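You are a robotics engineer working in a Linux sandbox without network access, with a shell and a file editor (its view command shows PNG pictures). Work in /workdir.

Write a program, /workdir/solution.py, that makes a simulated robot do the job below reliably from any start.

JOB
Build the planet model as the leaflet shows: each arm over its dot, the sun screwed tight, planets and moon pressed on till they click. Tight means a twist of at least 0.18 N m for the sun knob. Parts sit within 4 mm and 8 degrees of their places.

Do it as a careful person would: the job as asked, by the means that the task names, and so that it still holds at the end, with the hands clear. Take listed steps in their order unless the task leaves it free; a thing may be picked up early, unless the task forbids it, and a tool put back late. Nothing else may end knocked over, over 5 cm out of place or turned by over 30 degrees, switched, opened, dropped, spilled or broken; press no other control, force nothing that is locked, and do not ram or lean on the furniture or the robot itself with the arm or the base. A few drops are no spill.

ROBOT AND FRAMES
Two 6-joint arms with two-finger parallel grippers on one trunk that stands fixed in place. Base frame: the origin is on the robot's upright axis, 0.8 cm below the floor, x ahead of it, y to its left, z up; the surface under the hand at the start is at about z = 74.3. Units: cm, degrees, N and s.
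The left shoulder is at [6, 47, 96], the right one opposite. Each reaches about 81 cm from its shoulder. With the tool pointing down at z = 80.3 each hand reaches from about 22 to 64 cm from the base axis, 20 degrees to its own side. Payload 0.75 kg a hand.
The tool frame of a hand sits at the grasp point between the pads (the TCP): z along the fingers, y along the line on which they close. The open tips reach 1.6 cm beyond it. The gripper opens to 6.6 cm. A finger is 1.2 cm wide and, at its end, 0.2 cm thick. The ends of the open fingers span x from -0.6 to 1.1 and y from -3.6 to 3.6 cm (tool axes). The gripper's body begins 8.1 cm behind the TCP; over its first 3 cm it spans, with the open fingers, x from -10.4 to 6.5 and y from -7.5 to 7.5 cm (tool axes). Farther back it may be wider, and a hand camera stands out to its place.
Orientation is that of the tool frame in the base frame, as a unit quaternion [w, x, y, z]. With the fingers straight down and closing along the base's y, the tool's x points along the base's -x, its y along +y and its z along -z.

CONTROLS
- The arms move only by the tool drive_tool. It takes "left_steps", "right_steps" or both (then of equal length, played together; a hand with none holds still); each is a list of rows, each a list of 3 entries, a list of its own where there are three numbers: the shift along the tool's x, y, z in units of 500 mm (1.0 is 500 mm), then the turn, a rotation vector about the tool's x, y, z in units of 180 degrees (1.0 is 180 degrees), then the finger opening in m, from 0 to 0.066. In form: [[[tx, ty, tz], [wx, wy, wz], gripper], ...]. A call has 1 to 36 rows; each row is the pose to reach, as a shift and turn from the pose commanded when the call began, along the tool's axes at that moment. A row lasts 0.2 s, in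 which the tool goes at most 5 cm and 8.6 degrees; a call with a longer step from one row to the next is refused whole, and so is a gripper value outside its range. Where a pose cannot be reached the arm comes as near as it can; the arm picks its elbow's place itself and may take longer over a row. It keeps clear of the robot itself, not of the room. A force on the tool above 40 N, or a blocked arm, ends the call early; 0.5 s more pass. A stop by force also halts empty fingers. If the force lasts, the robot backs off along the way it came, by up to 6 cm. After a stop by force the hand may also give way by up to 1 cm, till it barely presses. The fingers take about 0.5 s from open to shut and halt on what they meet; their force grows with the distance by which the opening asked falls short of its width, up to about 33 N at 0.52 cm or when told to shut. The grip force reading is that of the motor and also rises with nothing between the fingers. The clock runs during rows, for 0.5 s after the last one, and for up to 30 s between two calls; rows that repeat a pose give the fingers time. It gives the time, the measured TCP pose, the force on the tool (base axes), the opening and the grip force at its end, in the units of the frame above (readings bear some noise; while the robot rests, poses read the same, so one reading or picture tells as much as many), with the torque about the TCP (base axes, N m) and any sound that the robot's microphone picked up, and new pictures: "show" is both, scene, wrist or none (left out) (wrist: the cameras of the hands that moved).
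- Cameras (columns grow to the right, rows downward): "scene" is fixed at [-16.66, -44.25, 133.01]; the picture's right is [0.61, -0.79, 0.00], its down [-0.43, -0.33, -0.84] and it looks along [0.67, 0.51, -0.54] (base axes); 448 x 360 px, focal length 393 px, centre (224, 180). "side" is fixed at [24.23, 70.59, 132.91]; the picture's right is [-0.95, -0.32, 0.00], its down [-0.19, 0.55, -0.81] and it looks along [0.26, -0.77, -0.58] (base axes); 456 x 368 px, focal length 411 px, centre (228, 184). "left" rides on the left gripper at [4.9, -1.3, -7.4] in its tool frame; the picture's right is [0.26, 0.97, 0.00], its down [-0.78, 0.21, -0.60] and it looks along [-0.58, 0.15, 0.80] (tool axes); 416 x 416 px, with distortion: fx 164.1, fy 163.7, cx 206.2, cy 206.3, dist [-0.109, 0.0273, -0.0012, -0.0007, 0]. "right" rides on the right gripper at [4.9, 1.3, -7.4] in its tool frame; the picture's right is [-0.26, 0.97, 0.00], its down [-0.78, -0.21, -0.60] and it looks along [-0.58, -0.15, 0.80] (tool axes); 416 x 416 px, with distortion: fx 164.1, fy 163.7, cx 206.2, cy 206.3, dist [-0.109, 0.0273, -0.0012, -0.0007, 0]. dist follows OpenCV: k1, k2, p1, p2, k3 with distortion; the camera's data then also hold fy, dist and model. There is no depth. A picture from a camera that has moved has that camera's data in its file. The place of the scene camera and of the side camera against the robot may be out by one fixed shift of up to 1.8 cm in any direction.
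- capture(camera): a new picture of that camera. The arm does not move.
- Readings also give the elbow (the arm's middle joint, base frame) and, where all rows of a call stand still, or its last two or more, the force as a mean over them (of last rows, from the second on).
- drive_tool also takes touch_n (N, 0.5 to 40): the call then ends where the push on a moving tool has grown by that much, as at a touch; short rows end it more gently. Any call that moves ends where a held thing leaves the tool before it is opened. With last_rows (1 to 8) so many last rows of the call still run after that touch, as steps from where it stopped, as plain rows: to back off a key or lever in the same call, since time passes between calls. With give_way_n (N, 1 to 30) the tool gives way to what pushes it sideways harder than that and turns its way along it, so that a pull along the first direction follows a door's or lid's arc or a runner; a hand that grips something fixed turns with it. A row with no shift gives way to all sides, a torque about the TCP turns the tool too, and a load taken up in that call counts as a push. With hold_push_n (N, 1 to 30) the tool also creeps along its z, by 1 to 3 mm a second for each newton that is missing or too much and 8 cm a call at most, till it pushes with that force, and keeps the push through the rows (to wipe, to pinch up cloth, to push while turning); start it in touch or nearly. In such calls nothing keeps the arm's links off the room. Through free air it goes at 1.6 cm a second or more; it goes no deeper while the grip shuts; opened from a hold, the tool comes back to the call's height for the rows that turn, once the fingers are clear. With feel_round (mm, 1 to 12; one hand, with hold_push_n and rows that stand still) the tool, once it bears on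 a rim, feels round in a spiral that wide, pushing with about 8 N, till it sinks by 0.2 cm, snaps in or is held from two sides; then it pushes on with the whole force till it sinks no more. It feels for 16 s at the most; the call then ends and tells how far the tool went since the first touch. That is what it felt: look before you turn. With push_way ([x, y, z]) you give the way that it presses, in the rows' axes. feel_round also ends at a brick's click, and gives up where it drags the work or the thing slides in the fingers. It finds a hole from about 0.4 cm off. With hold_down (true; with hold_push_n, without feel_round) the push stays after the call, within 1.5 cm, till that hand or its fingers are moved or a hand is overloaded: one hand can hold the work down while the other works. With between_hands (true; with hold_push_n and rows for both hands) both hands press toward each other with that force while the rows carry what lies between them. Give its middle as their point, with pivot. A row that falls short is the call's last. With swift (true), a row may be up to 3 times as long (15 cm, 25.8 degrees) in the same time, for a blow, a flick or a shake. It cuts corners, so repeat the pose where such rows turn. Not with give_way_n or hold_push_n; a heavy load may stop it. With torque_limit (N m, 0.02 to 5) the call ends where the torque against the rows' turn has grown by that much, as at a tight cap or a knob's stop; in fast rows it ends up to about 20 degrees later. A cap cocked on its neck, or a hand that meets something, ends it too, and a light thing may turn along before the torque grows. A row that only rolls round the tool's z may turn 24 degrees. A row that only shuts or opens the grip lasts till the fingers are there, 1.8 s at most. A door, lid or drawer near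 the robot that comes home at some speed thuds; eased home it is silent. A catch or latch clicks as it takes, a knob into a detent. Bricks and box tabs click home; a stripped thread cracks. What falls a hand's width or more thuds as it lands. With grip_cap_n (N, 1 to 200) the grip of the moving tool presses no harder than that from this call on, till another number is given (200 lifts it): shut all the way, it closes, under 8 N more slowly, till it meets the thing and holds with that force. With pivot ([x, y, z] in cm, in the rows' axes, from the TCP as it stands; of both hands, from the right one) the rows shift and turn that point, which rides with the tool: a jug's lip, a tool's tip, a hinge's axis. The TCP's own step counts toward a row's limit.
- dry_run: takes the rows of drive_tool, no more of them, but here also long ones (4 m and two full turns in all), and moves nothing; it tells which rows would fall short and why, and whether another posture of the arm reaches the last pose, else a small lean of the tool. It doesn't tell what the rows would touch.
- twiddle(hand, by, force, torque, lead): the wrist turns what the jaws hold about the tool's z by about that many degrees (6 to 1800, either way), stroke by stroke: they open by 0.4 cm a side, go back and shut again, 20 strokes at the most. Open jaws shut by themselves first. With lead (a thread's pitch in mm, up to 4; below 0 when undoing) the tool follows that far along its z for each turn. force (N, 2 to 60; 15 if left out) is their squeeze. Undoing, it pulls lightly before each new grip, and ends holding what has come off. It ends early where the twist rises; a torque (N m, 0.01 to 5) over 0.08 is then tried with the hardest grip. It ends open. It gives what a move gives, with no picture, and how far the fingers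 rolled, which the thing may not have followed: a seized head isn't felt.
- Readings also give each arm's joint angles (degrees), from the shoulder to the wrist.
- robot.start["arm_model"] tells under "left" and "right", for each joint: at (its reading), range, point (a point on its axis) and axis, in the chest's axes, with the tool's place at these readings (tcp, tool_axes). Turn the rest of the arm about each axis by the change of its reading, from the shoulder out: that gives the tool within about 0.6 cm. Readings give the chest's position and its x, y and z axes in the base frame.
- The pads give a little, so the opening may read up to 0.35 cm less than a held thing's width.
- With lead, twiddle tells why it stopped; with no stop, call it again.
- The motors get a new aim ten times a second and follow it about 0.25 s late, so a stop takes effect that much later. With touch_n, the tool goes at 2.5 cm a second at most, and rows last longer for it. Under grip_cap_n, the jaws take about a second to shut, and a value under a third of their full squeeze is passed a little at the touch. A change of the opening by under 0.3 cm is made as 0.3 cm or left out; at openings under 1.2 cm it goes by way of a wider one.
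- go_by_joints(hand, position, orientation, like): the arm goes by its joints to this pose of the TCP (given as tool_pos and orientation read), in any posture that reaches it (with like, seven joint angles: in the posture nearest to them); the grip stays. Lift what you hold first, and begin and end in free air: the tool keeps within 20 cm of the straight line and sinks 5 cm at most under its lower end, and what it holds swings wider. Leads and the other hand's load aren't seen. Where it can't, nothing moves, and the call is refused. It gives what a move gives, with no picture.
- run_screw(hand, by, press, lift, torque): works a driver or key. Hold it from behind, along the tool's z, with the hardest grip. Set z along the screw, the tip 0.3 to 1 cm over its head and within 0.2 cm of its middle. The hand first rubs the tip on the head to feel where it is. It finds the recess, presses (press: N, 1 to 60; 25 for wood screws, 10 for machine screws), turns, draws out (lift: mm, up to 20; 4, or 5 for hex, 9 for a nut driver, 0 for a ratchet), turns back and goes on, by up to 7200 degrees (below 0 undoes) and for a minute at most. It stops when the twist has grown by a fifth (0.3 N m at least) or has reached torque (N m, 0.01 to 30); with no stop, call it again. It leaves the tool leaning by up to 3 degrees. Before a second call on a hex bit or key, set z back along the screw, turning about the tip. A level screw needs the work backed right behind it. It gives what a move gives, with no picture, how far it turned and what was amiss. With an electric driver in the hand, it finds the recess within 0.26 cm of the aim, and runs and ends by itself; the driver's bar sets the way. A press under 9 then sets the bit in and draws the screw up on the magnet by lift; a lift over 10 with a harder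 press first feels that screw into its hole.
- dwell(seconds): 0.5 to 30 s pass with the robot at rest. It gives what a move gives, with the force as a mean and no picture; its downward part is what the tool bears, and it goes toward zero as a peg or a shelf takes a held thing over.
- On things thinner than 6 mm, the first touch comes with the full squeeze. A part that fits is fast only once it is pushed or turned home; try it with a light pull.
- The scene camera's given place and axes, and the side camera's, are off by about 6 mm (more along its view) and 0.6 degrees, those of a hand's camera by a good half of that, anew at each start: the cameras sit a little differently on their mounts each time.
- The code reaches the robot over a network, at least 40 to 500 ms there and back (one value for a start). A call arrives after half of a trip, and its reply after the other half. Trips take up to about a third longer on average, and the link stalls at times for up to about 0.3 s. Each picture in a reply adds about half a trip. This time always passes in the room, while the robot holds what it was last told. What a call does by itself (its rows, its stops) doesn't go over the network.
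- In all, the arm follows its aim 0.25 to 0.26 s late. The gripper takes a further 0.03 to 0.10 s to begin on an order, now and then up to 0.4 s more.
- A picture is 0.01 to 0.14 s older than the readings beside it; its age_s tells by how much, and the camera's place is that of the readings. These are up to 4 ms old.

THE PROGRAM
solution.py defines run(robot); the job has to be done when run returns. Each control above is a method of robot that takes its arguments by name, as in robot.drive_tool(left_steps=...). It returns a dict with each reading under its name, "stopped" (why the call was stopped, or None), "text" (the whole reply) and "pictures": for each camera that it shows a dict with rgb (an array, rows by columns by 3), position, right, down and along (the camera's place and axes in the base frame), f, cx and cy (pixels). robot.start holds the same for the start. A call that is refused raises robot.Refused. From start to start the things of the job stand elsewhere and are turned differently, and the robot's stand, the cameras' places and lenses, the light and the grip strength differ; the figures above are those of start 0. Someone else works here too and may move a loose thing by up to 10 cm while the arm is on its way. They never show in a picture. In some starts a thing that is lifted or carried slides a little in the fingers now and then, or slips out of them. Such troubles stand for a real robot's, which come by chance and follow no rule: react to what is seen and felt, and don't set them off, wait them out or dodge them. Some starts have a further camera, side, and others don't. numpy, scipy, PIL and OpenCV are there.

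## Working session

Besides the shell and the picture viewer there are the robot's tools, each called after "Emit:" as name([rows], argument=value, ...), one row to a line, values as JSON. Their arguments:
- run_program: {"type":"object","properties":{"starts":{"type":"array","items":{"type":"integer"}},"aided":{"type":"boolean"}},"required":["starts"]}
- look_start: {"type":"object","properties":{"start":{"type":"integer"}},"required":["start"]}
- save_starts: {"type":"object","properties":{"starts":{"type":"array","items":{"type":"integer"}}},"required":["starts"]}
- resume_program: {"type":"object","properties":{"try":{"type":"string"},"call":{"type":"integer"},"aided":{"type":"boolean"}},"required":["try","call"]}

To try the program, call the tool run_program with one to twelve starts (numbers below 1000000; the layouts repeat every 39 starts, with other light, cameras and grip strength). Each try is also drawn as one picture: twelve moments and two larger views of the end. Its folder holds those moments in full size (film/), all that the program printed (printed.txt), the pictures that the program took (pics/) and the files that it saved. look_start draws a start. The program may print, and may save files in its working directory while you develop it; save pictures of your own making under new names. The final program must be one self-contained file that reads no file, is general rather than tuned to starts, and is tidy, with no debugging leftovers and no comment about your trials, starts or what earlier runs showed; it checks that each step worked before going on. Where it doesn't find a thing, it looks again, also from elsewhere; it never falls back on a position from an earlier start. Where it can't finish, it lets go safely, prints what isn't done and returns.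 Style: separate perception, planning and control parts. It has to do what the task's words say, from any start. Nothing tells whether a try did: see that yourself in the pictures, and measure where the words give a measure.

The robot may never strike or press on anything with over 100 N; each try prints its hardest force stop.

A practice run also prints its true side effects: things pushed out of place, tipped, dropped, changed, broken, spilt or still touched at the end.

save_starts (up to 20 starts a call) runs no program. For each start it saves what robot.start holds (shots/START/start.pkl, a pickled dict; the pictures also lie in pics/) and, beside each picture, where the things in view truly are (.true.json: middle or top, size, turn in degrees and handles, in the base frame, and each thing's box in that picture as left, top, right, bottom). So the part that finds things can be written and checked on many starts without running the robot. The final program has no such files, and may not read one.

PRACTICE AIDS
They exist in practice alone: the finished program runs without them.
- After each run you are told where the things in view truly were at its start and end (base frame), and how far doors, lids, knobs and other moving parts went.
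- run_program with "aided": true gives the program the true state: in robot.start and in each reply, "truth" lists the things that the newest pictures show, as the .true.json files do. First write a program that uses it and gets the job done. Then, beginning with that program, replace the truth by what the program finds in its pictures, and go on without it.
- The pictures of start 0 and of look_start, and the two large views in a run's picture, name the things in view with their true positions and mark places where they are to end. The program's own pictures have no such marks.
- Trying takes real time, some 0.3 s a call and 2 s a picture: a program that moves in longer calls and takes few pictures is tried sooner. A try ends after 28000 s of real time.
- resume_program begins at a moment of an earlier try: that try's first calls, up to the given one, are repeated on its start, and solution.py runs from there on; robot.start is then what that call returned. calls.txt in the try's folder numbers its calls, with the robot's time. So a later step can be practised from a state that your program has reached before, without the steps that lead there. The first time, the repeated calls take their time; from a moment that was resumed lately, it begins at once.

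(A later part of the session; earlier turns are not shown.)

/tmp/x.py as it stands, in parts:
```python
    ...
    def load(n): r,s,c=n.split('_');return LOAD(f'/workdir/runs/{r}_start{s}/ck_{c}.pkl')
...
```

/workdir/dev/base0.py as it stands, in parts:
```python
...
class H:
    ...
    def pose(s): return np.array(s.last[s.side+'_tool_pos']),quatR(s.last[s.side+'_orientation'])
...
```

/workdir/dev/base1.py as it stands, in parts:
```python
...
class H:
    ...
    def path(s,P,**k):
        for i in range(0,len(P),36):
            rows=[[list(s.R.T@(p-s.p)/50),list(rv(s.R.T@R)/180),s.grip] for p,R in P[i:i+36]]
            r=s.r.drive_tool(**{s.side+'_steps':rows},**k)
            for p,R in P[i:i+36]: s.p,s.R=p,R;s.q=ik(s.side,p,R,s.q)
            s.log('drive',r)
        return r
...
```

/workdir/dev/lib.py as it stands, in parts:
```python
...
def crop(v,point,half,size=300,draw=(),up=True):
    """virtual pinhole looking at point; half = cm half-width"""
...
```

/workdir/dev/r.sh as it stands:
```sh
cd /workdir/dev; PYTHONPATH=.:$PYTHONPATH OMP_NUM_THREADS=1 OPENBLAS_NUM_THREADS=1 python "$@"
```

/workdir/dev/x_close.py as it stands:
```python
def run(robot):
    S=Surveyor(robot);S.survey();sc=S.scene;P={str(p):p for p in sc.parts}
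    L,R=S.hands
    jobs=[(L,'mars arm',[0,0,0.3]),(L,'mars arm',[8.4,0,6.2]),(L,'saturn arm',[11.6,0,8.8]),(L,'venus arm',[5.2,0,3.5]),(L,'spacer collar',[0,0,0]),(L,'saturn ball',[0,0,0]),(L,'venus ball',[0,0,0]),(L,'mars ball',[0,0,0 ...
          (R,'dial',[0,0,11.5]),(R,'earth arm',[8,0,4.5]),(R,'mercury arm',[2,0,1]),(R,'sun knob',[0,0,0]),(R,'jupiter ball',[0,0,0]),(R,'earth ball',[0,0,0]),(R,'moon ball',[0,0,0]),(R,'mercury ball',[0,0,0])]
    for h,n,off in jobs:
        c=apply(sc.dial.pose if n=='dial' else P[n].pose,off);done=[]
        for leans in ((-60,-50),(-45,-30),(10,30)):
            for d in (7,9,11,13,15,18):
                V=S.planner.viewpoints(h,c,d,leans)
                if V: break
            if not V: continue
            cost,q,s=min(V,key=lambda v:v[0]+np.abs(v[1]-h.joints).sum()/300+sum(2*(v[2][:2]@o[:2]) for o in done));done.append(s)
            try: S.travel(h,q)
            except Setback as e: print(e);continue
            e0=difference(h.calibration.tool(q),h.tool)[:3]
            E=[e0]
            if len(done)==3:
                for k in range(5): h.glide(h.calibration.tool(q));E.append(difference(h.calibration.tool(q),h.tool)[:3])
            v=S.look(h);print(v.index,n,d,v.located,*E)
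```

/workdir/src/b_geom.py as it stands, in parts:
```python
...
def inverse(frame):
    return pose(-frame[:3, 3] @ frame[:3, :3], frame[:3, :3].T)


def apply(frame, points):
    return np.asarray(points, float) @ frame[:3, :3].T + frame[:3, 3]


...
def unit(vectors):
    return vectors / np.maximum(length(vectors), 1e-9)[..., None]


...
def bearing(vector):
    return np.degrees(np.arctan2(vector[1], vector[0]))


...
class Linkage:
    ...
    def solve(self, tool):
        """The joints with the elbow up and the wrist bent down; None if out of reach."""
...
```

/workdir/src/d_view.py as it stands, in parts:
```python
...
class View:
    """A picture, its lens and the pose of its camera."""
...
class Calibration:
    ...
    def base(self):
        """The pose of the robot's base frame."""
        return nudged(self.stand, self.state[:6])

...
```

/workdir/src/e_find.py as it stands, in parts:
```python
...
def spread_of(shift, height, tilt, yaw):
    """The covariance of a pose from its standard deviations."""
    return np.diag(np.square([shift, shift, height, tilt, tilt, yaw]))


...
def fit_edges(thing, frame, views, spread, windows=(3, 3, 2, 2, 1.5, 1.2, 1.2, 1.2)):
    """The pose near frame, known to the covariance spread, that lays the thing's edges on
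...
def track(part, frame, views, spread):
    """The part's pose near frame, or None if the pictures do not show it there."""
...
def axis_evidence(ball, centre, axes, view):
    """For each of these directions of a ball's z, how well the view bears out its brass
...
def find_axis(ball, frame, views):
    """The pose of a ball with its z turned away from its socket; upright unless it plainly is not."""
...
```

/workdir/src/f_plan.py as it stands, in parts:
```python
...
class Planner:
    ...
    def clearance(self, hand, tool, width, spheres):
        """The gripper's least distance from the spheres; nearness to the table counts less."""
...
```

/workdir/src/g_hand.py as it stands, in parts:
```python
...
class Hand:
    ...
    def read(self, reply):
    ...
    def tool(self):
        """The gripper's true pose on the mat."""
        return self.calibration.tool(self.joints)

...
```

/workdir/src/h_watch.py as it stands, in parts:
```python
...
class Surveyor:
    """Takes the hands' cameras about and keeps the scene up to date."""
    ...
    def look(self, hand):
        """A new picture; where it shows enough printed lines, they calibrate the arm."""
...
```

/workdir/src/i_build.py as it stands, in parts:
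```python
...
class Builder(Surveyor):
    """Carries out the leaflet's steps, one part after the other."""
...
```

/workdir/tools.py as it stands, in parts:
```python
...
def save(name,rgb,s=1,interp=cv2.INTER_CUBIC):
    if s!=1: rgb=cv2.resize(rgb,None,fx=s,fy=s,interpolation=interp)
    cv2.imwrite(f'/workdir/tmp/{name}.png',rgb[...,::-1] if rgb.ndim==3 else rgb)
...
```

View /workdir/tmp/a.png

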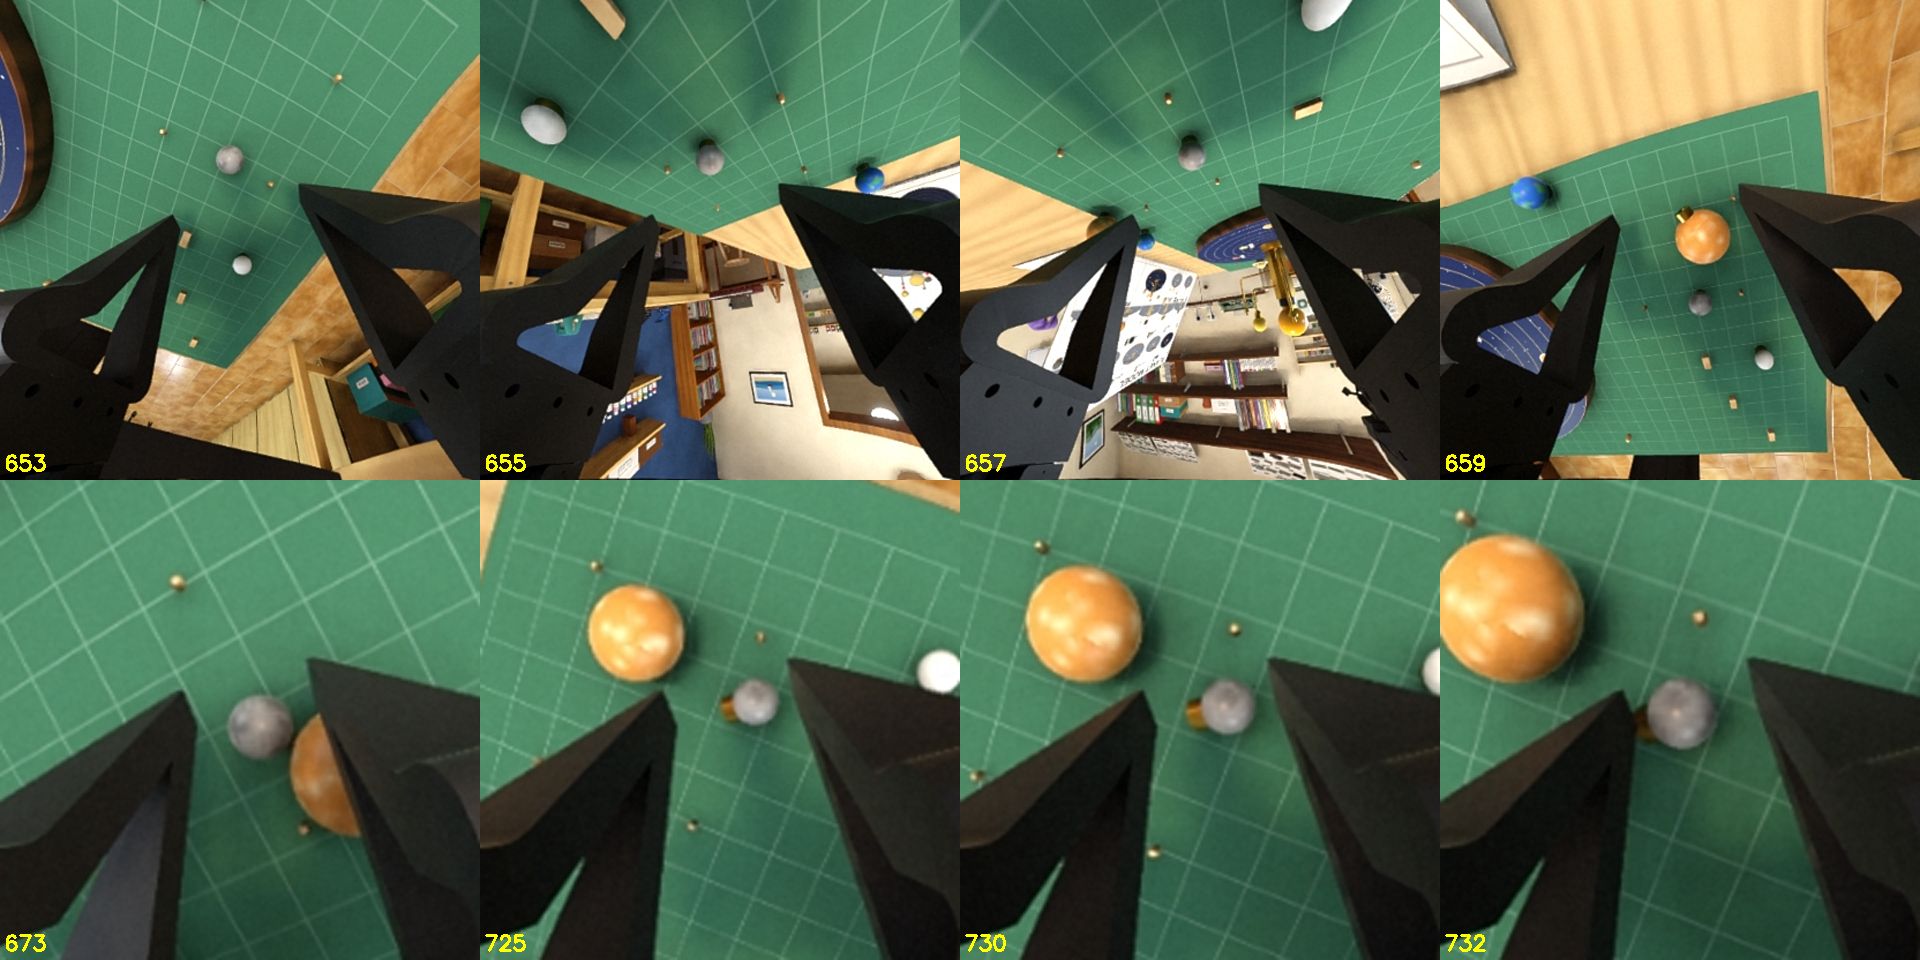

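Emit:
save_starts(starts=[337])

```text
shots/337: start.pkl, pics/000_scene.true.json, pics/000_right.true.json, pics/000_left.true.json, pics/000_side.true.json
```

```bash
cd /workdir; sed -n '/^def axis_evidence/,/^def find_leaflet/p' src/e_find.py | head -120; sed -n '/^class Part/,/^def make_dial/p' src/c_kit.py | head -90; grep -n "^def grounded" -A12 src/e_find.py; grep -n "^def find_clutter" -A32 src/e_find.py
```

```text
def axis_evidence(ball, centre, axes, view):
    """For each of these directions of a ball's z, how well the view bears out its brass
    socket and its ring. Edges near the ball's own outline tell nothing."""
    eye, axes = view.position - centre, axes[:, None]

    def evidence(points, directions, exposed=True, brass=True):
        sights = unit(eye - points)
        tangents = np.cross(points, sights)
        beyond = length(tangents) - ball.radius
        on_outline = (np.abs(beyond) < 0.17) & (np.abs((unit(tangents) * directions).sum(-1)) > 0.6)
        seen, normals, steepness = profiles(view, centre + points, directions, np.array([-0.4, 0.4]))
        beside = view.sample(view.project(centre + points[seen]) + [1.3 * normals, -1.3 * normals], view.tones)
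        warmth = np.clip((beside[..., 1] - beside[..., 2]).max(0) / 0.7, 0, 1) if brass else 1
        support = np.zeros(seen.shape)
        support[seen] = np.tanh(steepness.max(1) ** 2 / 0.04) * warmth - 0.4
        telling = exposed & ~on_outline & ((beyond > 0) | ((points * sights).sum(-1) > 0))
        return (support * telling * length(np.cross(directions, sights))).sum(1)

    side, spokes = unit(np.cross(axes, eye)), spoke(np.arange(0, 360, 22.5))
    outward = spokes[:, :1] * side + spokes[:, 1:2] * np.cross(side, axes)
    around, facing = np.cross(axes, outward), axes @ eye < -ball.foot
    root = np.sqrt(ball.radius ** 2 - ball.base ** 2)
    shank = -np.linspace(root + 0.08, ball.foot - 0.08, 3)[:, None] * axes
    total = 0.5 * evidence(0.4 * ball.base * outward - ball.foot * axes, around, facing)
    for depth, flank in ((root, side), (ball.foot, -side)):
        total += evidence(ball.base * outward - depth * axes, around, facing | (spokes[:, 1] > 0.1))
        total += evidence(shank + ball.base * flank, axes)
    return total + 2 * evidence(ball.span / 2 * outward, around, ball.span > 2 * ball.radius, False)


def find_axis(ball, frame, views):
    """The pose of a ball with its z turned away from its socket; upright unless it plainly is not."""
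    centres = [fit_edges(ball, frame, [view], spread_of(0.3, 0.3, 0.01, 0.01))[:3, 3] for view in views]
    axis = Z
    for cap, count in ((180, 900), (12, 150)):
        heights = np.linspace(1, np.cos(np.radians(cap)), count)[:, None]
        axes = spoke(np.arange(count) * 137.5) * np.sqrt(1 - heights ** 2) + Z * heights
        axes = np.r_[[Z], axes @ swing(Z, axis).T]
        evidence = sum(axis_evidence(ball, centre, axes, view) for centre, view in zip(centres, views))
        axis = axes[evidence.argmax()]
    toppled = evidence.max() - max(evidence[0], 0) > (1.5 if axis[2] < 0.8 else 6) and axis[2] < 0.95
    D('  axis', axis, 'tilt %.0f ev %.1f/%.1f%s' % (np.degrees(np.arccos(axis[2])), evidence.max(), evidence[0], '!' * int(toppled))) #D
    return pose(frame[:3, 3], swing(Z, axis if toppled else Z))


def fit_any_way(part, frame, views):
    """The best pose near frame of a part that may be tilted."""
    guesses = [frame]
    if part.kind == "hub":
        guesses = [nudged(spun(frame, spin), [0, 0, 0, 0, 0, yaw])
                   for spin in (0, 20, 40) for yaw in range(0, 180, 30 if tilt(frame) > TOPPLED else 180)]
    elif len(part.edges):
        guesses += [nudged(frame, np.r_[0, 0, 0, tip]) for tip in 28 * spoke(np.arange(0, 360, 60.0))]
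    if part.kind == "arm":
        guesses += [turned for _, turned, _ in arms_on(frame, [part], views)]
    spread, bias = spread_of(0.4, 0.4, 15 if len(guesses) > 1 else 0.01, 15), 0.001 if part.kind == "arm" else 0.004
    return max((fit_edges(part, guess, views, spread) for guess in guesses),
               key=lambda fitted: merit(part, fitted, views) - bias * min(tilt(fitted), TOPPLED))


def look_alikes(part, mosaic, fallen):
    """Fitted poses of what may be this ball, collar or hub.
    One that has fallen may also be on the dial, and a hub on its side."""
    rise, radius = 0 if part.round else part.foot, max(part.radius, length(part.body[:, :2]).max() + 0.3)
    for ground in GROUNDS[:2 + fallen]:
        postures = [(min(part.foot, part.radius) if ground else part.foot, rise, radius, 0)]
        if fallen and part.kind == "hub":
            postures.append((1.45, 1.0, 0.75, 90))
        for height, above, size, slant in postures:
            for point in mosaic.discs(part.colour, size, ground + height + above, 9 if part.kind == "hub" else 5):
                views = best_views(mosaic.views, point)
                if len(views) > 1:
                    yield fit_any_way(part, pose(point - Z * above, turn(X * slant)), views)


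def arms_on(hub, arms, views):
    """The likeliest poses of these arms with their hub at this one, and the evidence for each."""
    def evidence(arm, frame):
        return (edge_support(arm, frame, views) - 0.4).sum() / (50 * len(views))

    views, spread = best_views(views, hub[:3, 3] + 6 * Z, 9) or views, spread_of(0.1, 0.1, 5, 3)
    stub = make_hub(line([1.6, 0, 0], [3.8, 0, 0], ROD_RADIUS))
    starts = sorted((fit_edges(stub, spun(hub, yaw), views, spread, (2, 2, 1.2)) for yaw in range(0, 360, 60)),
                    key=partial(evidence, stub))[-3:]
    for arm, start in product(arms, starts):
        level = pose(start[:3, 3], turn(Z * bearing(start[:3, 0])))
        rolled = max((start @ pose(rotation=turn(X * roll)) for roll in np.r_[-36:37:4, 144:217:4]),
                     key=partial(evidence, arm))
        frame = max((fit_edges(arm, guess, views, spread) for guess in (level, rolled)), key=partial(evidence, arm))
        yield arm, frame, evidence(arm, frame)


def grounded(part, frame):
    """A part's pose as it was seen, made to rest on the table, the mat or the dial if it nearly does."""
    if part.kind != "arm" and tilt(frame) < LEVEL:
        frame = pose(frame[:3, 3])
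    gap = min(part.rest_height(frame) + GROUNDS - frame[2, 3], key=abs)
    return shifted(frame, Z * gap) if abs(gap) < 0.45 else frame


def find_parts(scene, mosaic, fallen=False, ruled_out=()):
    """The poses of those of the scene's missing parts that the mosaic shows outside the spheres ruled out."""
    def free(frame):
        return min(*scene.headroom(frame[None, :3, 3]), *(length(taken[:, :3] - frame[:3, 3]) - taken[:, 3])) > 0.25

    parts, taken = [part for part in scene.parts if part.pose is None], np.array([*scene.obstacles(), *ruled_out])
    offers, arms = [], [part for part in parts if part.kind == "arm"]
    for part in [part for part in parts if part.kind != "arm"] + [make_hub()] * bool(arms):
        tried, rated = [], [(merit(part, frame, best_views(mosaic.views, frame[:3, 3])), frame)
                            for frame in look_alikes(part, mosaic, fallen)]
        for worth, frame in sorted(rated, key=lambda pair: -pair[0]):
            if worth < 0.4 or not free(frame):
                continue
            if part.kind != "hub":
                offers.append((part, frame, worth * (1 + part.body[:, 3].sum())))
            elif all(length(frame[:3, 3] - point) > 1 for point in tried):
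                offers += [(arm, fitted, 10 + evidence)
                           for arm, fitted, evidence in arms_on(frame, arms, mosaic.views) if evidence > 0.25]
                tried.append(frame[:3, 3])
    found = {}
262:def grounded(part, frame):
263-    """A part's pose as it was seen, made to rest on the table, the mat or the dial if it nearly does."""
264-    if part.kind != "arm" and tilt(frame) < LEVEL:
265-        frame = pose(frame[:3, 3])
266-    gap = min(part.rest_height(frame) + GROUNDS - frame[2, 3], key=abs)
267-    return shifted(frame, Z * gap) if abs(gap) < 0.45 else frame
268-
269-
270-def find_parts(scene, mosaic, fallen=False, ruled_out=()):
271-    """The poses of those of the scene's missing parts that the mosaic shows outside the spheres ruled out."""
272-    def free(frame):
273-        return min(*scene.headroom(frame[None, :3, 3]), *(length(taken[:, :3] - frame[:3, 3]) - taken[:, 3])) > 0.25
274-
332:def find_clutter(scene, mosaic):
333-    """Spheres over the pegs and rests on the mat, apart from the things known."""
334-    layer, known = mosaic.layer(0.4) - tone(MAT_COLOUR), scene.obstacles()
335-    inside = ((mosaic.points > scene.mat[0] + 1) & (mosaic.points < scene.mat[1] - 1))[..., :2].all(-1)
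336-    inside &= length(mosaic.points - scene.dial.pose[:3, 3]) > DIAL_RADIUS
337-    points = mosaic.points[(layer[..., 1] > 0.4) & (layer[..., 0] > 0.1) & (layer[..., 0] < 3) & inside]
338-    low = known[known[:, 2] < 3]
339-    apart = (cdist(points[:, :2], low[:, :2]) - low[:, 3]).min(1) > 0.2
340-    return np.c_[points[apart] + 0.25 * Z, np.full(apart.sum(), 0.25)]
341-
342-
343-def weeded(clutter, view):
344-    """The clutter without the spheres through which a view shows the bare mat."""
345-    bare = cv2.erode(mat_mask(view.rgb).astype(np.uint8) & view.clear, np.ones((3, 3)))
346-    near = length(clutter[:, :3] - view.position) < 20
347-    return clutter[~(near & (view.sample(view.project(clutter[:, :3]), bare) > 0))]
```

```bash
cd /workdir; cat > dev/rp.py <<'E'
from lib import *
import json,os
def replay(run,start,side,picks):
    class R: pass
    R.start=load(start);S=Builder(R);h=[h for h in S.hands if h.side==side][0];m0=h.mount.copy()
    N=sorted(int(os.path.basename(f).split('_')[0]) for f in glob.glob(f'/workdir/runs/{run}/pics/*_{side}.png'));N=[n for n in N if n>0];V={}
    for n in N[:11]+list(picks):
        d=json.load(open(f'/workdir/runs/{run}/pics/{n:03d}_{side}.json'));d['rgb']=cv2.imread(f'/workdir/runs/{run}/pics/{n:03d}_{side}.png')[...,::-1]
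        v=View(d);q=h.linkage.solve(v.pose@inverse(m0))
        if q is None: print('no ik',n);continue
        h.joints=q;h.picture=lambda:v;V[n]=S.look(h);v.index=n;v.q=q
    return S,h,V
E
cat > /tmp/a.py <<'E'
from rp import *
S,h,V=replay('063_start337',337,'right',[653,655,657,659,664,666,673,704,706,708,710,712,714,716,718,725,730,732])
print({n:v.located for n,v in V.items()})
B=h.calibration.base();p=[p for p in S.scene.parts if str(p)=='mercury ball'][0];print(p.radius,p.base,p.foot,p.span,p.depth,p.body)
t=V[732].pose@inverse(h.mount);c=apply(t,np.array([.37,0,p.depth]))-1.2*Z;print(c,t[:3,:3])
for G in ([704,706,708,710],[712,714,716,718],[725,730,732]):
    vs=[V[n] for n in G];f=track(p,pose(c),vs,spread_of(.3,.3,.01,.01));print(G,None if f is None else f[:3,3])
    if f is not None:
        g=find_axis(p,f,vs)
        for v in vs:
            cc=fit_edges(p,f,[v],spread_of(0.3, 0.3, 0.01, 0.01))[:3,3];print('   ',v.index,axis_evidence(p,cc,np.array([Z,g[:3,2],unit([-1,0,.3])]),v))
for n in (653,655,657,659): print(n,V[n].q,(V[n].pose@inverse(h.mount))[:3,3])
j=apply(B,np.array([66.5,-13.8,75.6]));print('jup',j)
for a,b in ((655,657),(657,659)): print([round(S.planner.clearance(h,h.calibration.tool(q),6.6,np.array([[*j,1.25]])),1) for q in np.linspace(V[a].q,V[b].q,20)])
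save('a',np.vstack([np.hstack([crop(V[n],f[:3,3],2.5,300) for n in G]) for G in ([704,706,708,710],[712,714,716,718])]))
E
sh dev/r.sh /tmp/a.py
```

```text
{34: True, 37: True, 39: True, 42: True, 44: True, 46: True, 49: True, 52: True, 54: True, 57: True, 59: True, 653: True, 655: True, 657: True, 659: True, 664: True, 666: True, 673: True, 704: True, 706: True, 708: True, 710: True, 712: True, 714: True, 716: True, 718: True, 725: True, 730: True, 732: True}
0.8 0.5 1.1 1.6 0.9 [[ 0.   0.   0.   0.8]
 [ 0.   0.  -0.6  0.5]]
[  4.47 -19.5    0.26] [[ 0.48 -0.83  0.27]
 [-0.72 -0.55 -0.42]
 [ 0.5   0.01 -0.86]]
[704, 706, 708, 710] [  4.53 -19.29   0.83]
  axis [-0.82 -0.51  0.24] tilt 76 ev 21.1/-1.2!
    704 [ 0.    7.45 -1.49]
    706 [ 0.    3.09 -3.61]
    708 [-1.18  7.37 -8.31]
    710 [ 0.    3.16 -2.17]
[712, 714, 716, 718] [  4.56 -19.28   0.79]
  axis [-0.78 -0.52  0.35] tilt 69 ev 20.5/-5.7!
    712 [ 0.    5.43 -2.69]
    714 [-3.62  2.74 -2.47]
    716 [-3.02  3.92 -1.71]
    718 [ 0.98  8.44 -5.04]
[725, 730, 732] [  4.6  -19.25   0.86]
  axis [-0.7  -0.49  0.52] tilt 59 ev 9.5/0.0!
    725 [ 0.   3.6 -2.4]
    730 [ 0.    3.73 -2.18]
    732 [ 0.    2.19 -3.35]
653 [ 29.41  45.47  73.04   1.62  51.62 162.95] [  3.23 -20.34   4.67]
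655 [ 40.33  46.56  76.9  -44.07  45.3   83.76] [  5.35 -18.54   5.39]
657 [ 19.98  48.21  72.68  40.87  50.1  -90.13] [  5.7  -18.73   5.73]
659 [  31.18   59.83   48.38  -13.82   54.63 -147.84] [ 11.58 -18.69   3.72]
jup [ 15.91 -15.36   1.76]
[np.float64(3.0), np.float64(3.0), np.float64(3.0), np.float64(3.0), np.float64(3.0), np.float64(3.0), np.float64(2.9), np.float64(2.1), np.float64(1.8), np.float64(2.1), np.float64(2.9), np.float64(2.6), np.float64(2.8), np.float64(3.0), np.float64(3.0), np.float64(3.0), np.float64(3.0), np.float64(3.0), np.float64(3.0), np.float64(3.0)]
[np.float64(3.0), np.float64(3.0), np.float64(3.0), np.float64(3.0), np.float64(3.0), np.float64(3.0), np.float64(3.0), np.float64(3.0), np.float64(3.0), np.float64(3.0), np.float64(3.0), np.float64(2.9), np.float64(2.9), np.float64(3.0), np.float64(2.8), np.float64(2.6), np.float64(2.4), np.float64(2.2), np.float64(2.0), np.float64(1.8)]
```

View /workdir/tmp/a.png

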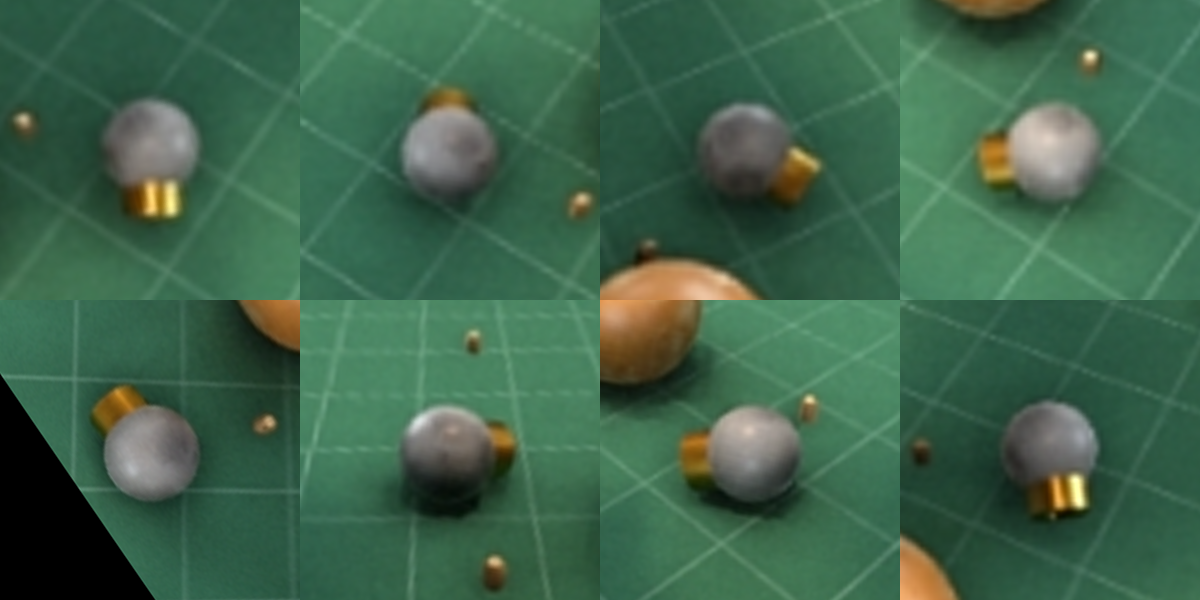

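```bash
cd /workdir; python - <<'E'
import glob,re,numpy as np
A=[];W={}
for f in sorted(glob.glob('/workdir/runs/0[45][0-9]_*/printed.txt')):
    L=open(f).read().split('\n');cur=''
    for i,l in enumerate(L):
        if ' lean ' in l and not l.startswith(' '): cur=l
        m=re.match(r'  at \[(.*?)\] \[(.*?)\]',l)
        if m:
            d=np.array([float(x) for x in m[1].split()]);F=[float(x) for x in m[2].split()]
            nxt=[x[:70] for x in L[i+1:i+4]]
            A.append((d[2],np.hypot(*d[:2]),F[2],f.split('/')[3],cur[:50],nxt))
            w=re.match(r'  closed (\S+)',L[i+1])
            if w and ('ball' in cur or 'knob' in cur): W.setdefault(cur.split()[0],[]).append((float(w[1]),f.split('/')[3],cur[:55],L[i+2][:60]))
z=np.array([a[:3] for a in A]);print(len(A),np.percentile(z,[50,90,99,99.7],axis=0).round(2))
for a in sorted(A,key=lambda a:-np.hypot(a[0],a[1]))[:16]: print(np.round(a[:3],2),*a[3:5],'|',a[5][0][:16],'|',a[5][1][:50])
for k,v in W.items():
    m=np.median([x[0] for x in v]);print(k,m,len(v))
    for x in v:
        if abs(x[0]-m)>0.08: print('   ',x)
E
grep -n "BALLS" -A6 src/c_kit.py | head -24; grep -n "def rest_height" -A12 src/c_kit.py
```

```text
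1482 [[-0.01  0.04 -0.5 ]
 [ 0.07  0.09  4.5 ]
 [ 0.22  0.21  6.22]
 [ 0.3   0.25  8.17]]
[ 0.6   0.37 14.  ] 048_start63 earth arm right lean 30 yb -120 cost 1.9 True 625. |   closed 2.54 [  |   hold 95 True [-0.02  0.09  0.04 -1.09  1.34  1.4
[ 0.39  0.27 10.1 ] 057_start118 mercury ball left lean 30 yb -90 cost 2.4 0 True 9 |   closed 1.4 [-0 |   hold 150 True [ 0.07 -0.    0.   -0.   -0.    0.
[ 0.25  0.31 -2.  ] 051_start66 spacer collar left lean 30 yb -90 cost 1.7 0 True  |   closed 2.24 [  |   hold 99 True [-0.02  0.04 -0.02 -0.05 -0.01 -0. 
[ 0.29  0.25 -5.4 ] 049_start53  |   closed 2.99 [  |   hold 134 True [-0.06  0.04  0.01  0.    0.    0.
[-0.31  0.22 -3.1 ] 050_start57 jupiter ball right lean -52 yb -86 cost 1.3 0 Fals |   closed 2.92 [- |   hold 164 True [-0.07  0.09  0.    0.    0.    0.
[0.27 0.25 4.3 ] 056_start113 moon ball right lean 22 yb -90 cost 6.1 0 True 128 |   closed 1.22 [  |   hold 198 True [-0.01  0.    0.   -0.    0.   -0.
[0.29 0.21 5.  ] 056_start114 moon ball right lean 56 yb -86 cost 3.7 0 False 13 |   closed 1.22 [  |   hold 174 True [ 0.02 -0.01 -0.    0.   -0.   -0.
[-0.22  0.28 -3.6 ] 056_start109 venus ball right lean 30 yb -90 cost 1.9 0 True 12 |   closed 1.77 [- |   hold 134 True [-0.02  0.18  0.02  0.   -0.    0.
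[ 0.3   0.16 -6.2 ] 057_start119 mars ball left lean 40 yb -90 cost 3.4 0 True 1242 |   closed 1.61 [  |   hold 166 True [ 0.02 -0.02  0.   -0.   -0.   -0.
[ 0.28  0.18 12.6 ] 053_start98 mercury ball right lean 35 yb -90 cost 4.6 0 True  |   closed 1.39 [  |   hold 174 True [ 0.01  0.01 -0.    0.    0.    0.
[0.25 0.22 6.3 ] 053_start74 moon ball right lean 12 yb -90 cost 8.8 0 True 133 |   closed 1.22 [  |   hold 189 True [-0.09 -0.05  0.02 -0.    0.   -0.
[-0.32  0.08  3.  ] 041_start42 venus ball right lean 40 yb -90 cost 6.3 True 1327 |   closed 1.78 [  |   hold 165 True [-0.01  0.05  0.01  0.   -0.   -0.
[-0.2   0.24 -0.7 ] 057_start121 sun knob left lean 30 yb -90 cost 0.9 0 True 653.3 |   closed 3.97 [- |   hold 105 True [-0.08 -0.02  0.08 -0.    0.   -0.
[ 0.3   0.09 -5.6 ] 052_start54 mercury arm right lean -55 yb -120 cost 3.8 2 Fals |   closed 0.78 [  |   hold 15 True [-0.03 -0.03 -0.05  0.77 -0.28 -0.0
[ 0.19  0.25 -2.  ] 043_start33  |   closed 2.9 [ 0 |   hold 55 True [-0.   -0.    0.05 -1.62 -0.06  0.1
[ 0.22  0.22 -1.1 ] 048_start43 saturn ball left lean 30 yb -90 cost 0.8 True 1599 |   closed 4.24 [  |   hold 200 True [ 0.01  0.02  0.01  0.02  0.01 -0.
sun 3.98 75
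    (3.88, '041_start33', 'sun knob right lean 30 yb -90 cost 1.0 True 504.5', '  hold 96 True [ 0.01  0.06  0.1   0.   -0.    0.  ] 3.88 ([')
    (3.9, '041_start41', 'sun knob right lean 30 yb -90 cost 1.0 True 603.2', '  hold 103 True [ 0.06 -0.    0.12 -0.   -0.   -0.  ] 3.9 ([')
    (3.89, '041_start42', 'sun knob left lean 35 yb -90 cost 1.2 True 733.6', '  hold 115 True [-0.01 -0.04  0.04 -0.   -0.   -0.  ] 3.89 (')
    (3.89, '041_start47', 'sun knob right lean 30 yb -90 cost 0.8 True 461.2', '  hold 96 True [-0.03  0.02  0.01  0.    0.    0.  ] 3.89 ([')
    (3.89, '041_start57', 'sun knob right lean 30 yb -90 cost 0.9 True 583.6', '  hold 96 True [-0.01 -0.02  0.07 -0.   -0.    0.  ] 3.89 ([')
    (3.9, '048_start45', 'sun knob right lean 30 yb -90 cost 0.9 True 638.4', '  hold 107 True [ 0.05  0.    0.04 -0.   -0.   -0.  ] 3.9 ([')
    (3.87, '051_start55', 'sun knob left lean 35 yb -90 cost 1.2 0 True 646.3', '  hold 123 True [ 0.02  0.03  0.03 -0.   -0.    0.  ] 3.87 (')
    (3.89, '051_start61', 'sun knob left lean 30 yb -90 cost 0.9 0 True 818.3', '  hold 137 True [-0.03  0.03  0.01  0.    0.   -0.  ] 3.89 (')
    (3.87, '051_start63', 'sun knob right lean 35 yb -90 cost 1.0 0 True 539.0', '  hold 96 True [-0.05  0.04  0.07  0.    0.    0.  ] 3.87 ([')
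    (3.88, '051_start64', 'sun knob right lean 40 yb -90 cost 3.2 0 True 589.2', '  hold 104 True [-0.02  0.01  0.06  0.    0.    0.  ] 3.88 (')
    (3.88, '051_start64', 'sun knob right lean 64 yb 11 cost 2.9 0 False 658.4', '  hold 116 True [-0.   -0.08 -0.17 -0.    0.   -0.  ] 3.88 (')
    (3.88, '051_start64', 'sun knob right lean -40 yb 23 cost 1.0 0 False 733.8', '  hold 127 True [-0.01 -0.02 -0.1  -0.   -0.   -0.  ] 3.88 (')
    (3.89, '051_start66', 'sun knob right lean 35 yb -90 cost 1.6 0 True 633.7', '  hold 111 True [-0.05 -0.13  0.01 -0.    0.   -0.  ] 3.89 (')
    (3.88, '053_start80', 'sun knob right lean 30 yb -90 cost 1.0 0 True 634.9', '  hold 103 True [ 0.05  0.03  0.09 -0.   -0.   -0.  ] 3.88 (')
    (3.88, '053_start86', 'sun knob right lean 35 yb -90 cost 1.0 0 True 465.6', '  hold 103 True [-0.04  0.08  0.1   0.    0.    0.  ] 3.88 (')
    (3.89, '056_start105', 'sun knob right lean 35 yb -90 cost 1.5 0 True 551.7', '  hold 103 True [ 0.   -0.09  0.07 -0.    0.   -0.  ] 3.89 (')
    (3.89, '056_start111', 'sun knob right lean 30 yb -90 cost 1.0 0 True 567.1', '  hold 96 True [-0.02 -0.01  0.06 -0.    0.    0.  ] 3.89 ([')
    (3.89, '057_start119', 'sun knob right lean 30 yb -90 cost 1.0 0 True 653.5', '  hold 112 True [ 0.04  0.04  0.11  0.   -0.   -0.  ] 3.89 (')
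    (3.89, '057_start123', 'sun knob right lean 30 yb -90 cost 0.9 0 True 585.0', '  hold 103 True [ 0.03 -0.03  0.04 -0.   -0.   -0.  ] 3.89 (')
venus 1.77 97
mercury 1.4 95
mars 1.59 76
moon 1.21 81
earth 1.86 88
    (1.69, '056_start113', 'earth ball right lean 30 yb -90 cost 1.5 0 True 1359.9', '  hold 210 True [0.01 0.03 0.01 0.   0.   0.  ] 1.69 ([45.4,')
saturn 4.22 88
    (2.54, '056_start109', 'saturn ball left lean -45 yb 83 cost 1.8 0 False 2177.8', '  hold 249 True [-0.02 -0.08  0.01 -0.04  0.02 -0.1 ] 2.54 (')
    (2.85, '056_start109', 'saturn ball left lean -45 yb 109 cost 1.6 0 False 2312.', '  hold 268 True [-0.14 -0.08 -0.01  0.05  0.01  0.5 ] 2.85 (')
    (2.82, '056_start132', 'saturn ball left lean -59 yb -80 cost 1.4 0 False 2018.', '  hold 280 True [ 0.08  0.04  0.02  0.04 -0.02 -0.28] 2.82 (')
jupiter 2.88 144
    (3.01, '041_start33', 'jupiter ball right lean -60 yb -152 cost 1.1 False 1496', '  hold 217 True [-0.01  0.01  0.   -0.   -0.   -0.  ] 3.01 (')
    (2.97, '041_start37', 'jupiter ball right lean 35 yb -90 cost 1.4 True 3320.9', '  hold 514 True [ 0.01  0.02  0.01 -0.   -0.    0.  ] 3.09 (')
    (2.98, '041_start41', 'jupiter ball right lean 30 yb -90 cost 1.0 True 1684.5', '  hold 225 True [ 0.01  0.04  0.01  0.   -0.    0.  ] 2.98 (')
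    (3.0, '041_start42', 'jupiter ball right lean -27 yb -4 cost 0.8 False 2108.3', '  hold 257 True [-0.01  0.03  0.    0.   -0.    0.  ] 3.0 ([')
    (2.97, '041_start42', 'jupiter ball right lean 30 yb -90 cost 1.0 True 2174.0', '  hold 268 True [-0.03  0.01  0.01  0.    0.    0.  ] 2.97 (')
    (2.97, '041_start47', 'jupiter ball right lean -26 yb 67 cost 1.6 False 1605.1', '  hold 223 True [-0.03 -0.05  0.   -0.    0.    0.  ] 2.97 (')
    (3.0, '041_start47', 'jupiter ball right lean -52 yb 142 cost 1.6 False 1681.', '  hold 234 True [ 0.01  0.04 -0.    0.   -0.    0.  ] 3.0 ([')
    (2.97, '041_start50', 'jupiter ball right lean -52 yb 4 cost 1.2 False 1853.3', '  hold 257 True [ 0.02  0.02 -0.    0.   -0.    0.  ] 2.97 (')
    (3.0, '041_start50', 'jupiter ball right lean 30 yb -90 cost 1.0 True 1924.4', '  hold 268 True [ 0.01  0.01  0.    0.   -0.    0.  ] 3.0 ([')
    (3.0, '041_start67', 'jupiter ball right lean 35 yb -90 cost 0.9 True 1658.2', '  hold 225 True [ 0.06 -0.04  0.01 -0.   -0.    0.  ] 3.0 ([')
    (2.99, '048_start39', 'jupiter ball right lean 42 yb 10 cost 3.6 False 1767.8', '  hold 224 True [-0.    0.02 -0.01 -0.    0.    0.  ] 2.99 (')
    (2.97, '048_start43', 'jupiter ball right lean 30 yb -90 cost 0.9 True 1678.0', '  hold 211 True [-0.02 -0.02  0.   -0.    0.    0.  ] 2.97 (')
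    (3.0, '048_start45', 'jupiter ball right lean -1 yb -83 cost 3.0 False 1756.1', '  hold 239 True [ 0.    0.01 -0.   -0.    0.   -0.  ] 3.0 ([')
    (3.0, '048_start45', 'jupiter ball right lean 30 yb -90 cost 1.0 True 1890.6', '  hold 261 True [-0.04  0.02  0.    0.    0.    0.  ] 3.0 ([')
    (2.99, '050_start39', 'jupiter ball right lean -9 yb 168 cost 8.3 0 False 930.', '  hold 170 True [-0.01  0.02  0.02 -0.   -0.   -0.  ] 2.99 (')
    (2.74, '050_start39', 'jupiter ball right lean -46 yb 138 cost 2.2 0 False 100', '  hold 188 True [-0.01 -0.01  0.   -0.   -0.    0.  ] 2.74 (')
    (2.98, '050_start41', 'jupiter ball right lean -6 yb -67 cost 2.3 0 False 860.', '  hold 185 True [-0.03 -0.03 -0.01 -0.    0.   -0.  ] 2.98 (')
    (2.78, '050_start41', 'jupiter ball right lean -32 yb -31 cost 1.5 0 False 918', '  hold 203 True [ 0.05 -0.05  0.01 -0.   -0.   -0.  ] 2.77 (')
    (3.01, '050_start41', 'jupiter ball right lean -32 yb -31 cost 1.5 0 False 918', '  hold 210 True [-0.   -0.05  0.01 -0.   -0.   -0.  ] 3.01 (')
    (3.52, '050_start57', 'jupiter ball right lean -31 yb 66 cost 1.7 0 False 490.', '  hold 96 True [-0.11 -0.12  0.02 -0.    0.   -0.  ] 3.52 ([')
    (2.97, '050_start57', 'jupiter ball right lean -31 yb 66 cost 1.7 0 False 490.', '  hold 103 True [ 0.09  0.06 -0.01  0.   -0.    0.  ] 2.97 (')
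    (3.31, '050_start57', 'jupiter ball right lean -31 yb 66 cost 1.7 0 False 490.', '  hold 110 True [-0.07 -0.01  0.    0.    0.   -0.  ] 3.31 (')
    (2.99, '050_start57', 'jupiter ball right lean -31 yb 66 cost 1.7 0 False 490.', '  hold 120 True [ 0.03 -0.12 -0.01 -0.    0.   -0.  ] 2.99 (')
    (2.99, '050_start57', 'jupiter ball right lean -52 yb -86 cost 1.3 0 False 810', '  hold 150 True [-0.02 -0.05 -0.01 -0.    0.   -0.  ] 2.99 (')
    (2.78, '050_start57', 'jupiter ball right lean -52 yb -86 cost 1.3 0 False 810', '  hold 157 True [-0.04  0.03  0.    0.    0.    0.  ] 2.78 (')
    (2.97, '050_start57', 'jupiter ball right lean -52 yb -86 cost 1.3 0 False 810', '  hold 171 True [-0.01 -0.03  0.   -0.    0.    0.  ] 2.97 (')
    (2.79, '051_start58', 'jupiter ball right lean 35 yb -90 cost 1.4 0 True 1587.', '  hold 248 True [ 0.01  0.06  0.01  0.   -0.    0.  ] 2.79 (')
    (2.78, '051_start60', 'jupiter ball right lean 30 yb -90 cost 1.4 0 True 1792.', '  hold 259 True [ 0.03  0.02  0.    0.   -0.    0.  ] 2.78 (')
    (2.77, '051_start66', 'jupiter ball right lean 35 yb -90 cost 1.0 0 True 1696.', '  hold 246 True [ 0.01  0.01  0.    0.   -0.    0.  ] 2.77 (')
    (2.74, '052_start54', 'jupiter ball left lean 35 yb -90 cost 1.3 0 True 1966.1', '  hold 214 True [-0.01  0.02  0.    0.    0.    0.  ] 2.74 (')
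    (2.68, '053_start104', 'jupiter ball right lean 30 yb -90 cost 1.0 0 True 1853.', '  hold 241 True [-0.   -0.03  0.   -0.    0.    0.  ] 2.68 (')
    (2.73, '053_start69', 'jupiter ball right lean 35 yb -90 cost 0.9 0 True 1700.', '  hold 245 True [-0.06  0.01  0.01  0.    0.    0.  ] 2.73 (')
    (2.79, '053_start70', 'jupiter ball right lean 35 yb -90 cost 1.0 0 True 1700.', '  hold 247 True [-0.01  0.01  0.    0.    0.    0.  ] 2.79 (')
    (3.46, '053_start74', 'jupiter ball right lean 7 yb -21 cost 4.6 0 False 1591.', '  hold 225 True [ 0.03  0.04  0.    0.   -0.    0.  ] 3.46 (')
    (2.77, '053_start74', 'jupiter ball right lean 30 yb -90 cost 1.0 0 True 1721.', '  hold 247 True [-0.02  0.03  0.    0.    0.    0.  ] 2.77 (')
    (2.76, '053_start78', 'jupiter ball right lean 30 yb -90 cost 1.0 0 True 1576.', '  hold 191 True [-0.03  0.01  0.    0.    0.    0.  ] 2.76 (')
    (2.77, '053_start81', 'jupiter ball right lean 35 yb -90 cost 1.2 0 True 1531.', '  hold 202 True [ 0.01  0.07  0.01  0.   -0.    0.  ] 2.77 (')
    (2.72, '053_start86', 'jupiter ball right lean -18 yb 168 cost 0.8 0 False 157', '  hold 221 True [ 0.01  0.01 -0.    0.   -0.    0.  ] 2.72 (')
    (2.75, '053_start86', 'jupiter ball right lean 30 yb -90 cost 0.9 0 True 1841.', '  hold 262 True [-0.02  0.02  0.    0.    0.    0.  ] 2.75 (')
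    (2.78, '055_start93', 'jupiter ball left lean 30 yb -90 cost 1.0 0 True 2794.5', '  hold 99 True [-0.   -0.05  0.   -0.    0.    0.  ] 2.78 ([')
    (2.74, '056_start105', 'jupiter ball right lean -22 yb -179 cost 0.8 0 False 15', '  hold 227 True [ 0.03  0.05  0.    0.   -0.    0.  ] 2.71 (')
    (2.72, '056_start106', 'jupiter ball right lean -28 yb 174 cost 0.9 0 False 202', '  hold 263 True [ 0.04  0.01  0.    0.   -0.    0.  ] 2.72 (')
    (2.8, '056_start106', 'jupiter ball right lean 35 yb -90 cost 1.1 0 True 2147.', '  hold 285 True [-0.02  0.    0.01  0.    0.    0.  ] 2.8 ([')
    (2.75, '056_start107', 'jupiter ball right lean 30 yb -90 cost 1.0 0 True 1602.', '  hold 219 True [-0.03  0.03  0.01  0.    0.    0.  ] 2.75 (')
    (2.71, '056_start108', 'jupiter ball right lean 30 yb -90 cost 1.1 0 True 2511.', '  hold 287 True [-0.02 -0.    0.   -0.    0.   -0.  ] 2.69 (')
    (2.74, '056_start111', 'jupiter ball right lean 30 yb -90 cost 0.9 0 True 1554.', '  hold 194 True [0.02 0.   0.   0.   0.   0.  ] 2.74 ([59.2,')
    (2.76, '056_start112', 'jupiter ball right lean 30 yb -90 cost 0.9 0 True 1876.', '  hold 229 True [-0.02  0.02  0.    0.    0.    0.  ] 2.76 (')
    (3.46, '056_start113', 'jupiter ball right lean 6 yb -21 cost 3.7 0 False 1722.', '  hold 274 True [ 0.2   0.07 -0.01  0.   -0.    0.  ] 3.46 (')
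    (3.24, '056_start113', 'jupiter ball right lean -22 yb 106 cost 1.7 0 False 182', '  hold 293 True [ 0.27 -0.08 -0.   -0.   -0.   -0.  ] 3.24 (')
    (2.74, '056_start113', 'jupiter ball right lean 30 yb -90 cost 1.0 0 True 1967.', '  hold 315 True [-0.04  0.01  0.01  0.    0.    0.  ] 2.74 (')
    (2.79, '056_start132', 'jupiter ball left lean 35 yb -90 cost 1.9 0 True 2197.3', '  hold 332 True [ 0.01 -0.04  0.01 -0.   -0.    0.  ] 2.79 (')
    (2.76, '057_start116', 'jupiter ball right lean 30 yb -90 cost 0.9 0 True 1353.', '  hold 192 True [-0.04  0.06  0.01  0.    0.    0.  ] 2.76 (')
    (2.77, '057_start117', 'jupiter ball right lean 30 yb -90 cost 1.0 0 True 1817.', '  hold 230 True [-0.04  0.02  0.    0.    0.    0.  ] 2.77 (')
    (2.63, '057_start120', 'jupiter ball right lean -29 yb -93 cost 1.2 0 False 186', '  hold 199 True [-0.03  0.07  0.01  0.    0.    0.  ] 2.63 (')
    (2.77, '057_start120', 'jupiter ball right lean -20 yb 28 cost 0.8 0 False 1946', '  hold 210 True [-0.02 -0.03  0.   -0.   -0.    0.  ] 2.77 (')
    (2.74, '057_start120', 'jupiter ball right lean 30 yb -90 cost 0.9 0 True 2026.', '  hold 221 True [-0.07  0.06  0.01  0.    0.    0.  ] 2.74 (')
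    (2.78, '057_start148', 'jupiter ball right lean 35 yb -90 cost 1.0 0 True 1624.', '  hold 233 True [-0.01  0.01  0.    0.    0.    0.  ] 2.78 (')
28:BALLS = {"sun": (2.1, 2.2, SUN_COLOUR),
29-         "venus": (1.0, 1.3, (240, 217, 88)), "mercury": (0.8, 1.1, (160, 154, 142)),
30-         "mars": (0.9, 1.22, (192, 68, 43)), "moon": (0.7, 0.93, (245, 240, 227)),
31-         "earth": (1.0, 1.4, (63, 125, 187)),
32-         "saturn": (1.3, 1.6, (239, 226, 164)), "jupiter": (1.6, 1.9, (238, 181, 105))}
33-
34-
--
162:    radius, foot, colour = BALLS[name]
163-    edges, body = [], [[0, 0, 0, radius], [0, 0, SOCKET_RADIUS - foot, SOCKET_RADIUS]]
164-    if name == "saturn":
165-        edges, body = circle(0 * Z, RING_RADIUS, 48), body + wreath(0, 1.9, 0.3, 20)
166-    return Thing(name, "knob" if name == "sun" else "ball", edges, body, radius, foot, colour)
167-
168-
--
199:    return [make_arm(name) for name in ARMS] + [make_collar()] + [make_ball(name) for name in BALLS]
109:    def rest_height(self, frame):
110-        """How high its origin is when it rests on level ground, turned like frame."""
111-        cosine, sine = frame[2, 2], length(frame[2, :2])
112-        if self.kind == "arm":
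113-            return (HUB_EDGES[:, :3] @ frame[2, :3]).max()
114-        return max(self.foot * cosine + self.base * sine, self.span / 2 * sine, self.radius * self.round)
115-
116-    def outline(self, eye, up):
117-        """Points and directions of the edges as they are seen from a point of its frame.
118-        The faces of a hub mirror the ground and do not show, unless they look up."""
119-        edges = self.edges
120-        if self.kind in ("arm", "hub"):
121-            seen, lit = (beyond_hub(HUB_EDGES[:, :3] + 0.05 * way) for way in (unit(eye), up))
```

```bash
cd /workdir; cat > /tmp/a.py <<'E'
from rp import *
import rp,lib
run='063_start336'
for side in ('left','right'):
    N=sorted(int(os.path.basename(f).split('_')[0]) for f in glob.glob(f'/workdir/runs/{run}/pics/*_{side}.png'))[12:]
    out=[];ol=Surveyor.look
    def lk(s,h):
        v=ol(s,h);out.append(None if s.scene.dial.pose is None else round(bearing(s.scene.dial.pose[:3,0])));return v
    Surveyor.look=lk
    S,h,V=replay(run,337,side,[n for n in N if n<800]);Surveyor.look=ol
    print(side,' '.join(f'{n}:{y}' for n,y in zip(V,out)))
E
sh dev/r.sh /tmp/a.py
```

```text
left 5:179 7:179 10:179 13:179 15:179 17:179 20:179 23:179 25:179 28:179 30:179 66:179 69:179 71:179 97:179 99:179 102:179 104:179 107:179 109:179 112:179 116:179 121:179 123:179 127:179 132:179 136:179 143:179 147:179 152:179 156:179 169:179 204:179 206:179 208:179 219:179 223:178 225:178 228:178 233:178 240:178 249:178 253:178 255:178 257:178 263:178 265:178 272:178 280:179 290:179 322:179 324:179 330:179 340:179 343:178 345:178 349:178 352:178 362:179 366:179 368:179 370:179 375:179 377:178 379:178 383:179 394:178 436:178 438:178 441:178 443:178 448:178 450:178 452:178 457:178 459:178 462:178 464:178 471:179 515:179 519:179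 528:179 536:179 543:179 551:179 558:179 566:179 573:179 580:179 588:179 595:179 603:179 610:179 617:179 625:179 632:179 639:179 650:178 653:178 662:178 673:157 677:157 692:157 694:157 696:157 698:157 703:157 705:157 707:157 713:157 717:158 719:158 722:158 732:158 793:158 796:158 798:158
right 34:179 37:179 39:179 42:179 44:179 46:179 49:179 52:179 54:179 57:179 59:179 175:179 177:179 179:179 190:179 193:179 195:179 294:178 296:178 298:178 307:178 311:178 313:178 397:179 399:179 401:179 407:179 409:178 413:178 422:179 431:178 476:178 478:178 480:178 482:178 489:179 491:179 493:179 500:179 503:179 745:179 747:179 749:179 751:179 757:179 760:179 762:179 767:179 770:179 772:179 780:179 782:179 784:179 786:179
```

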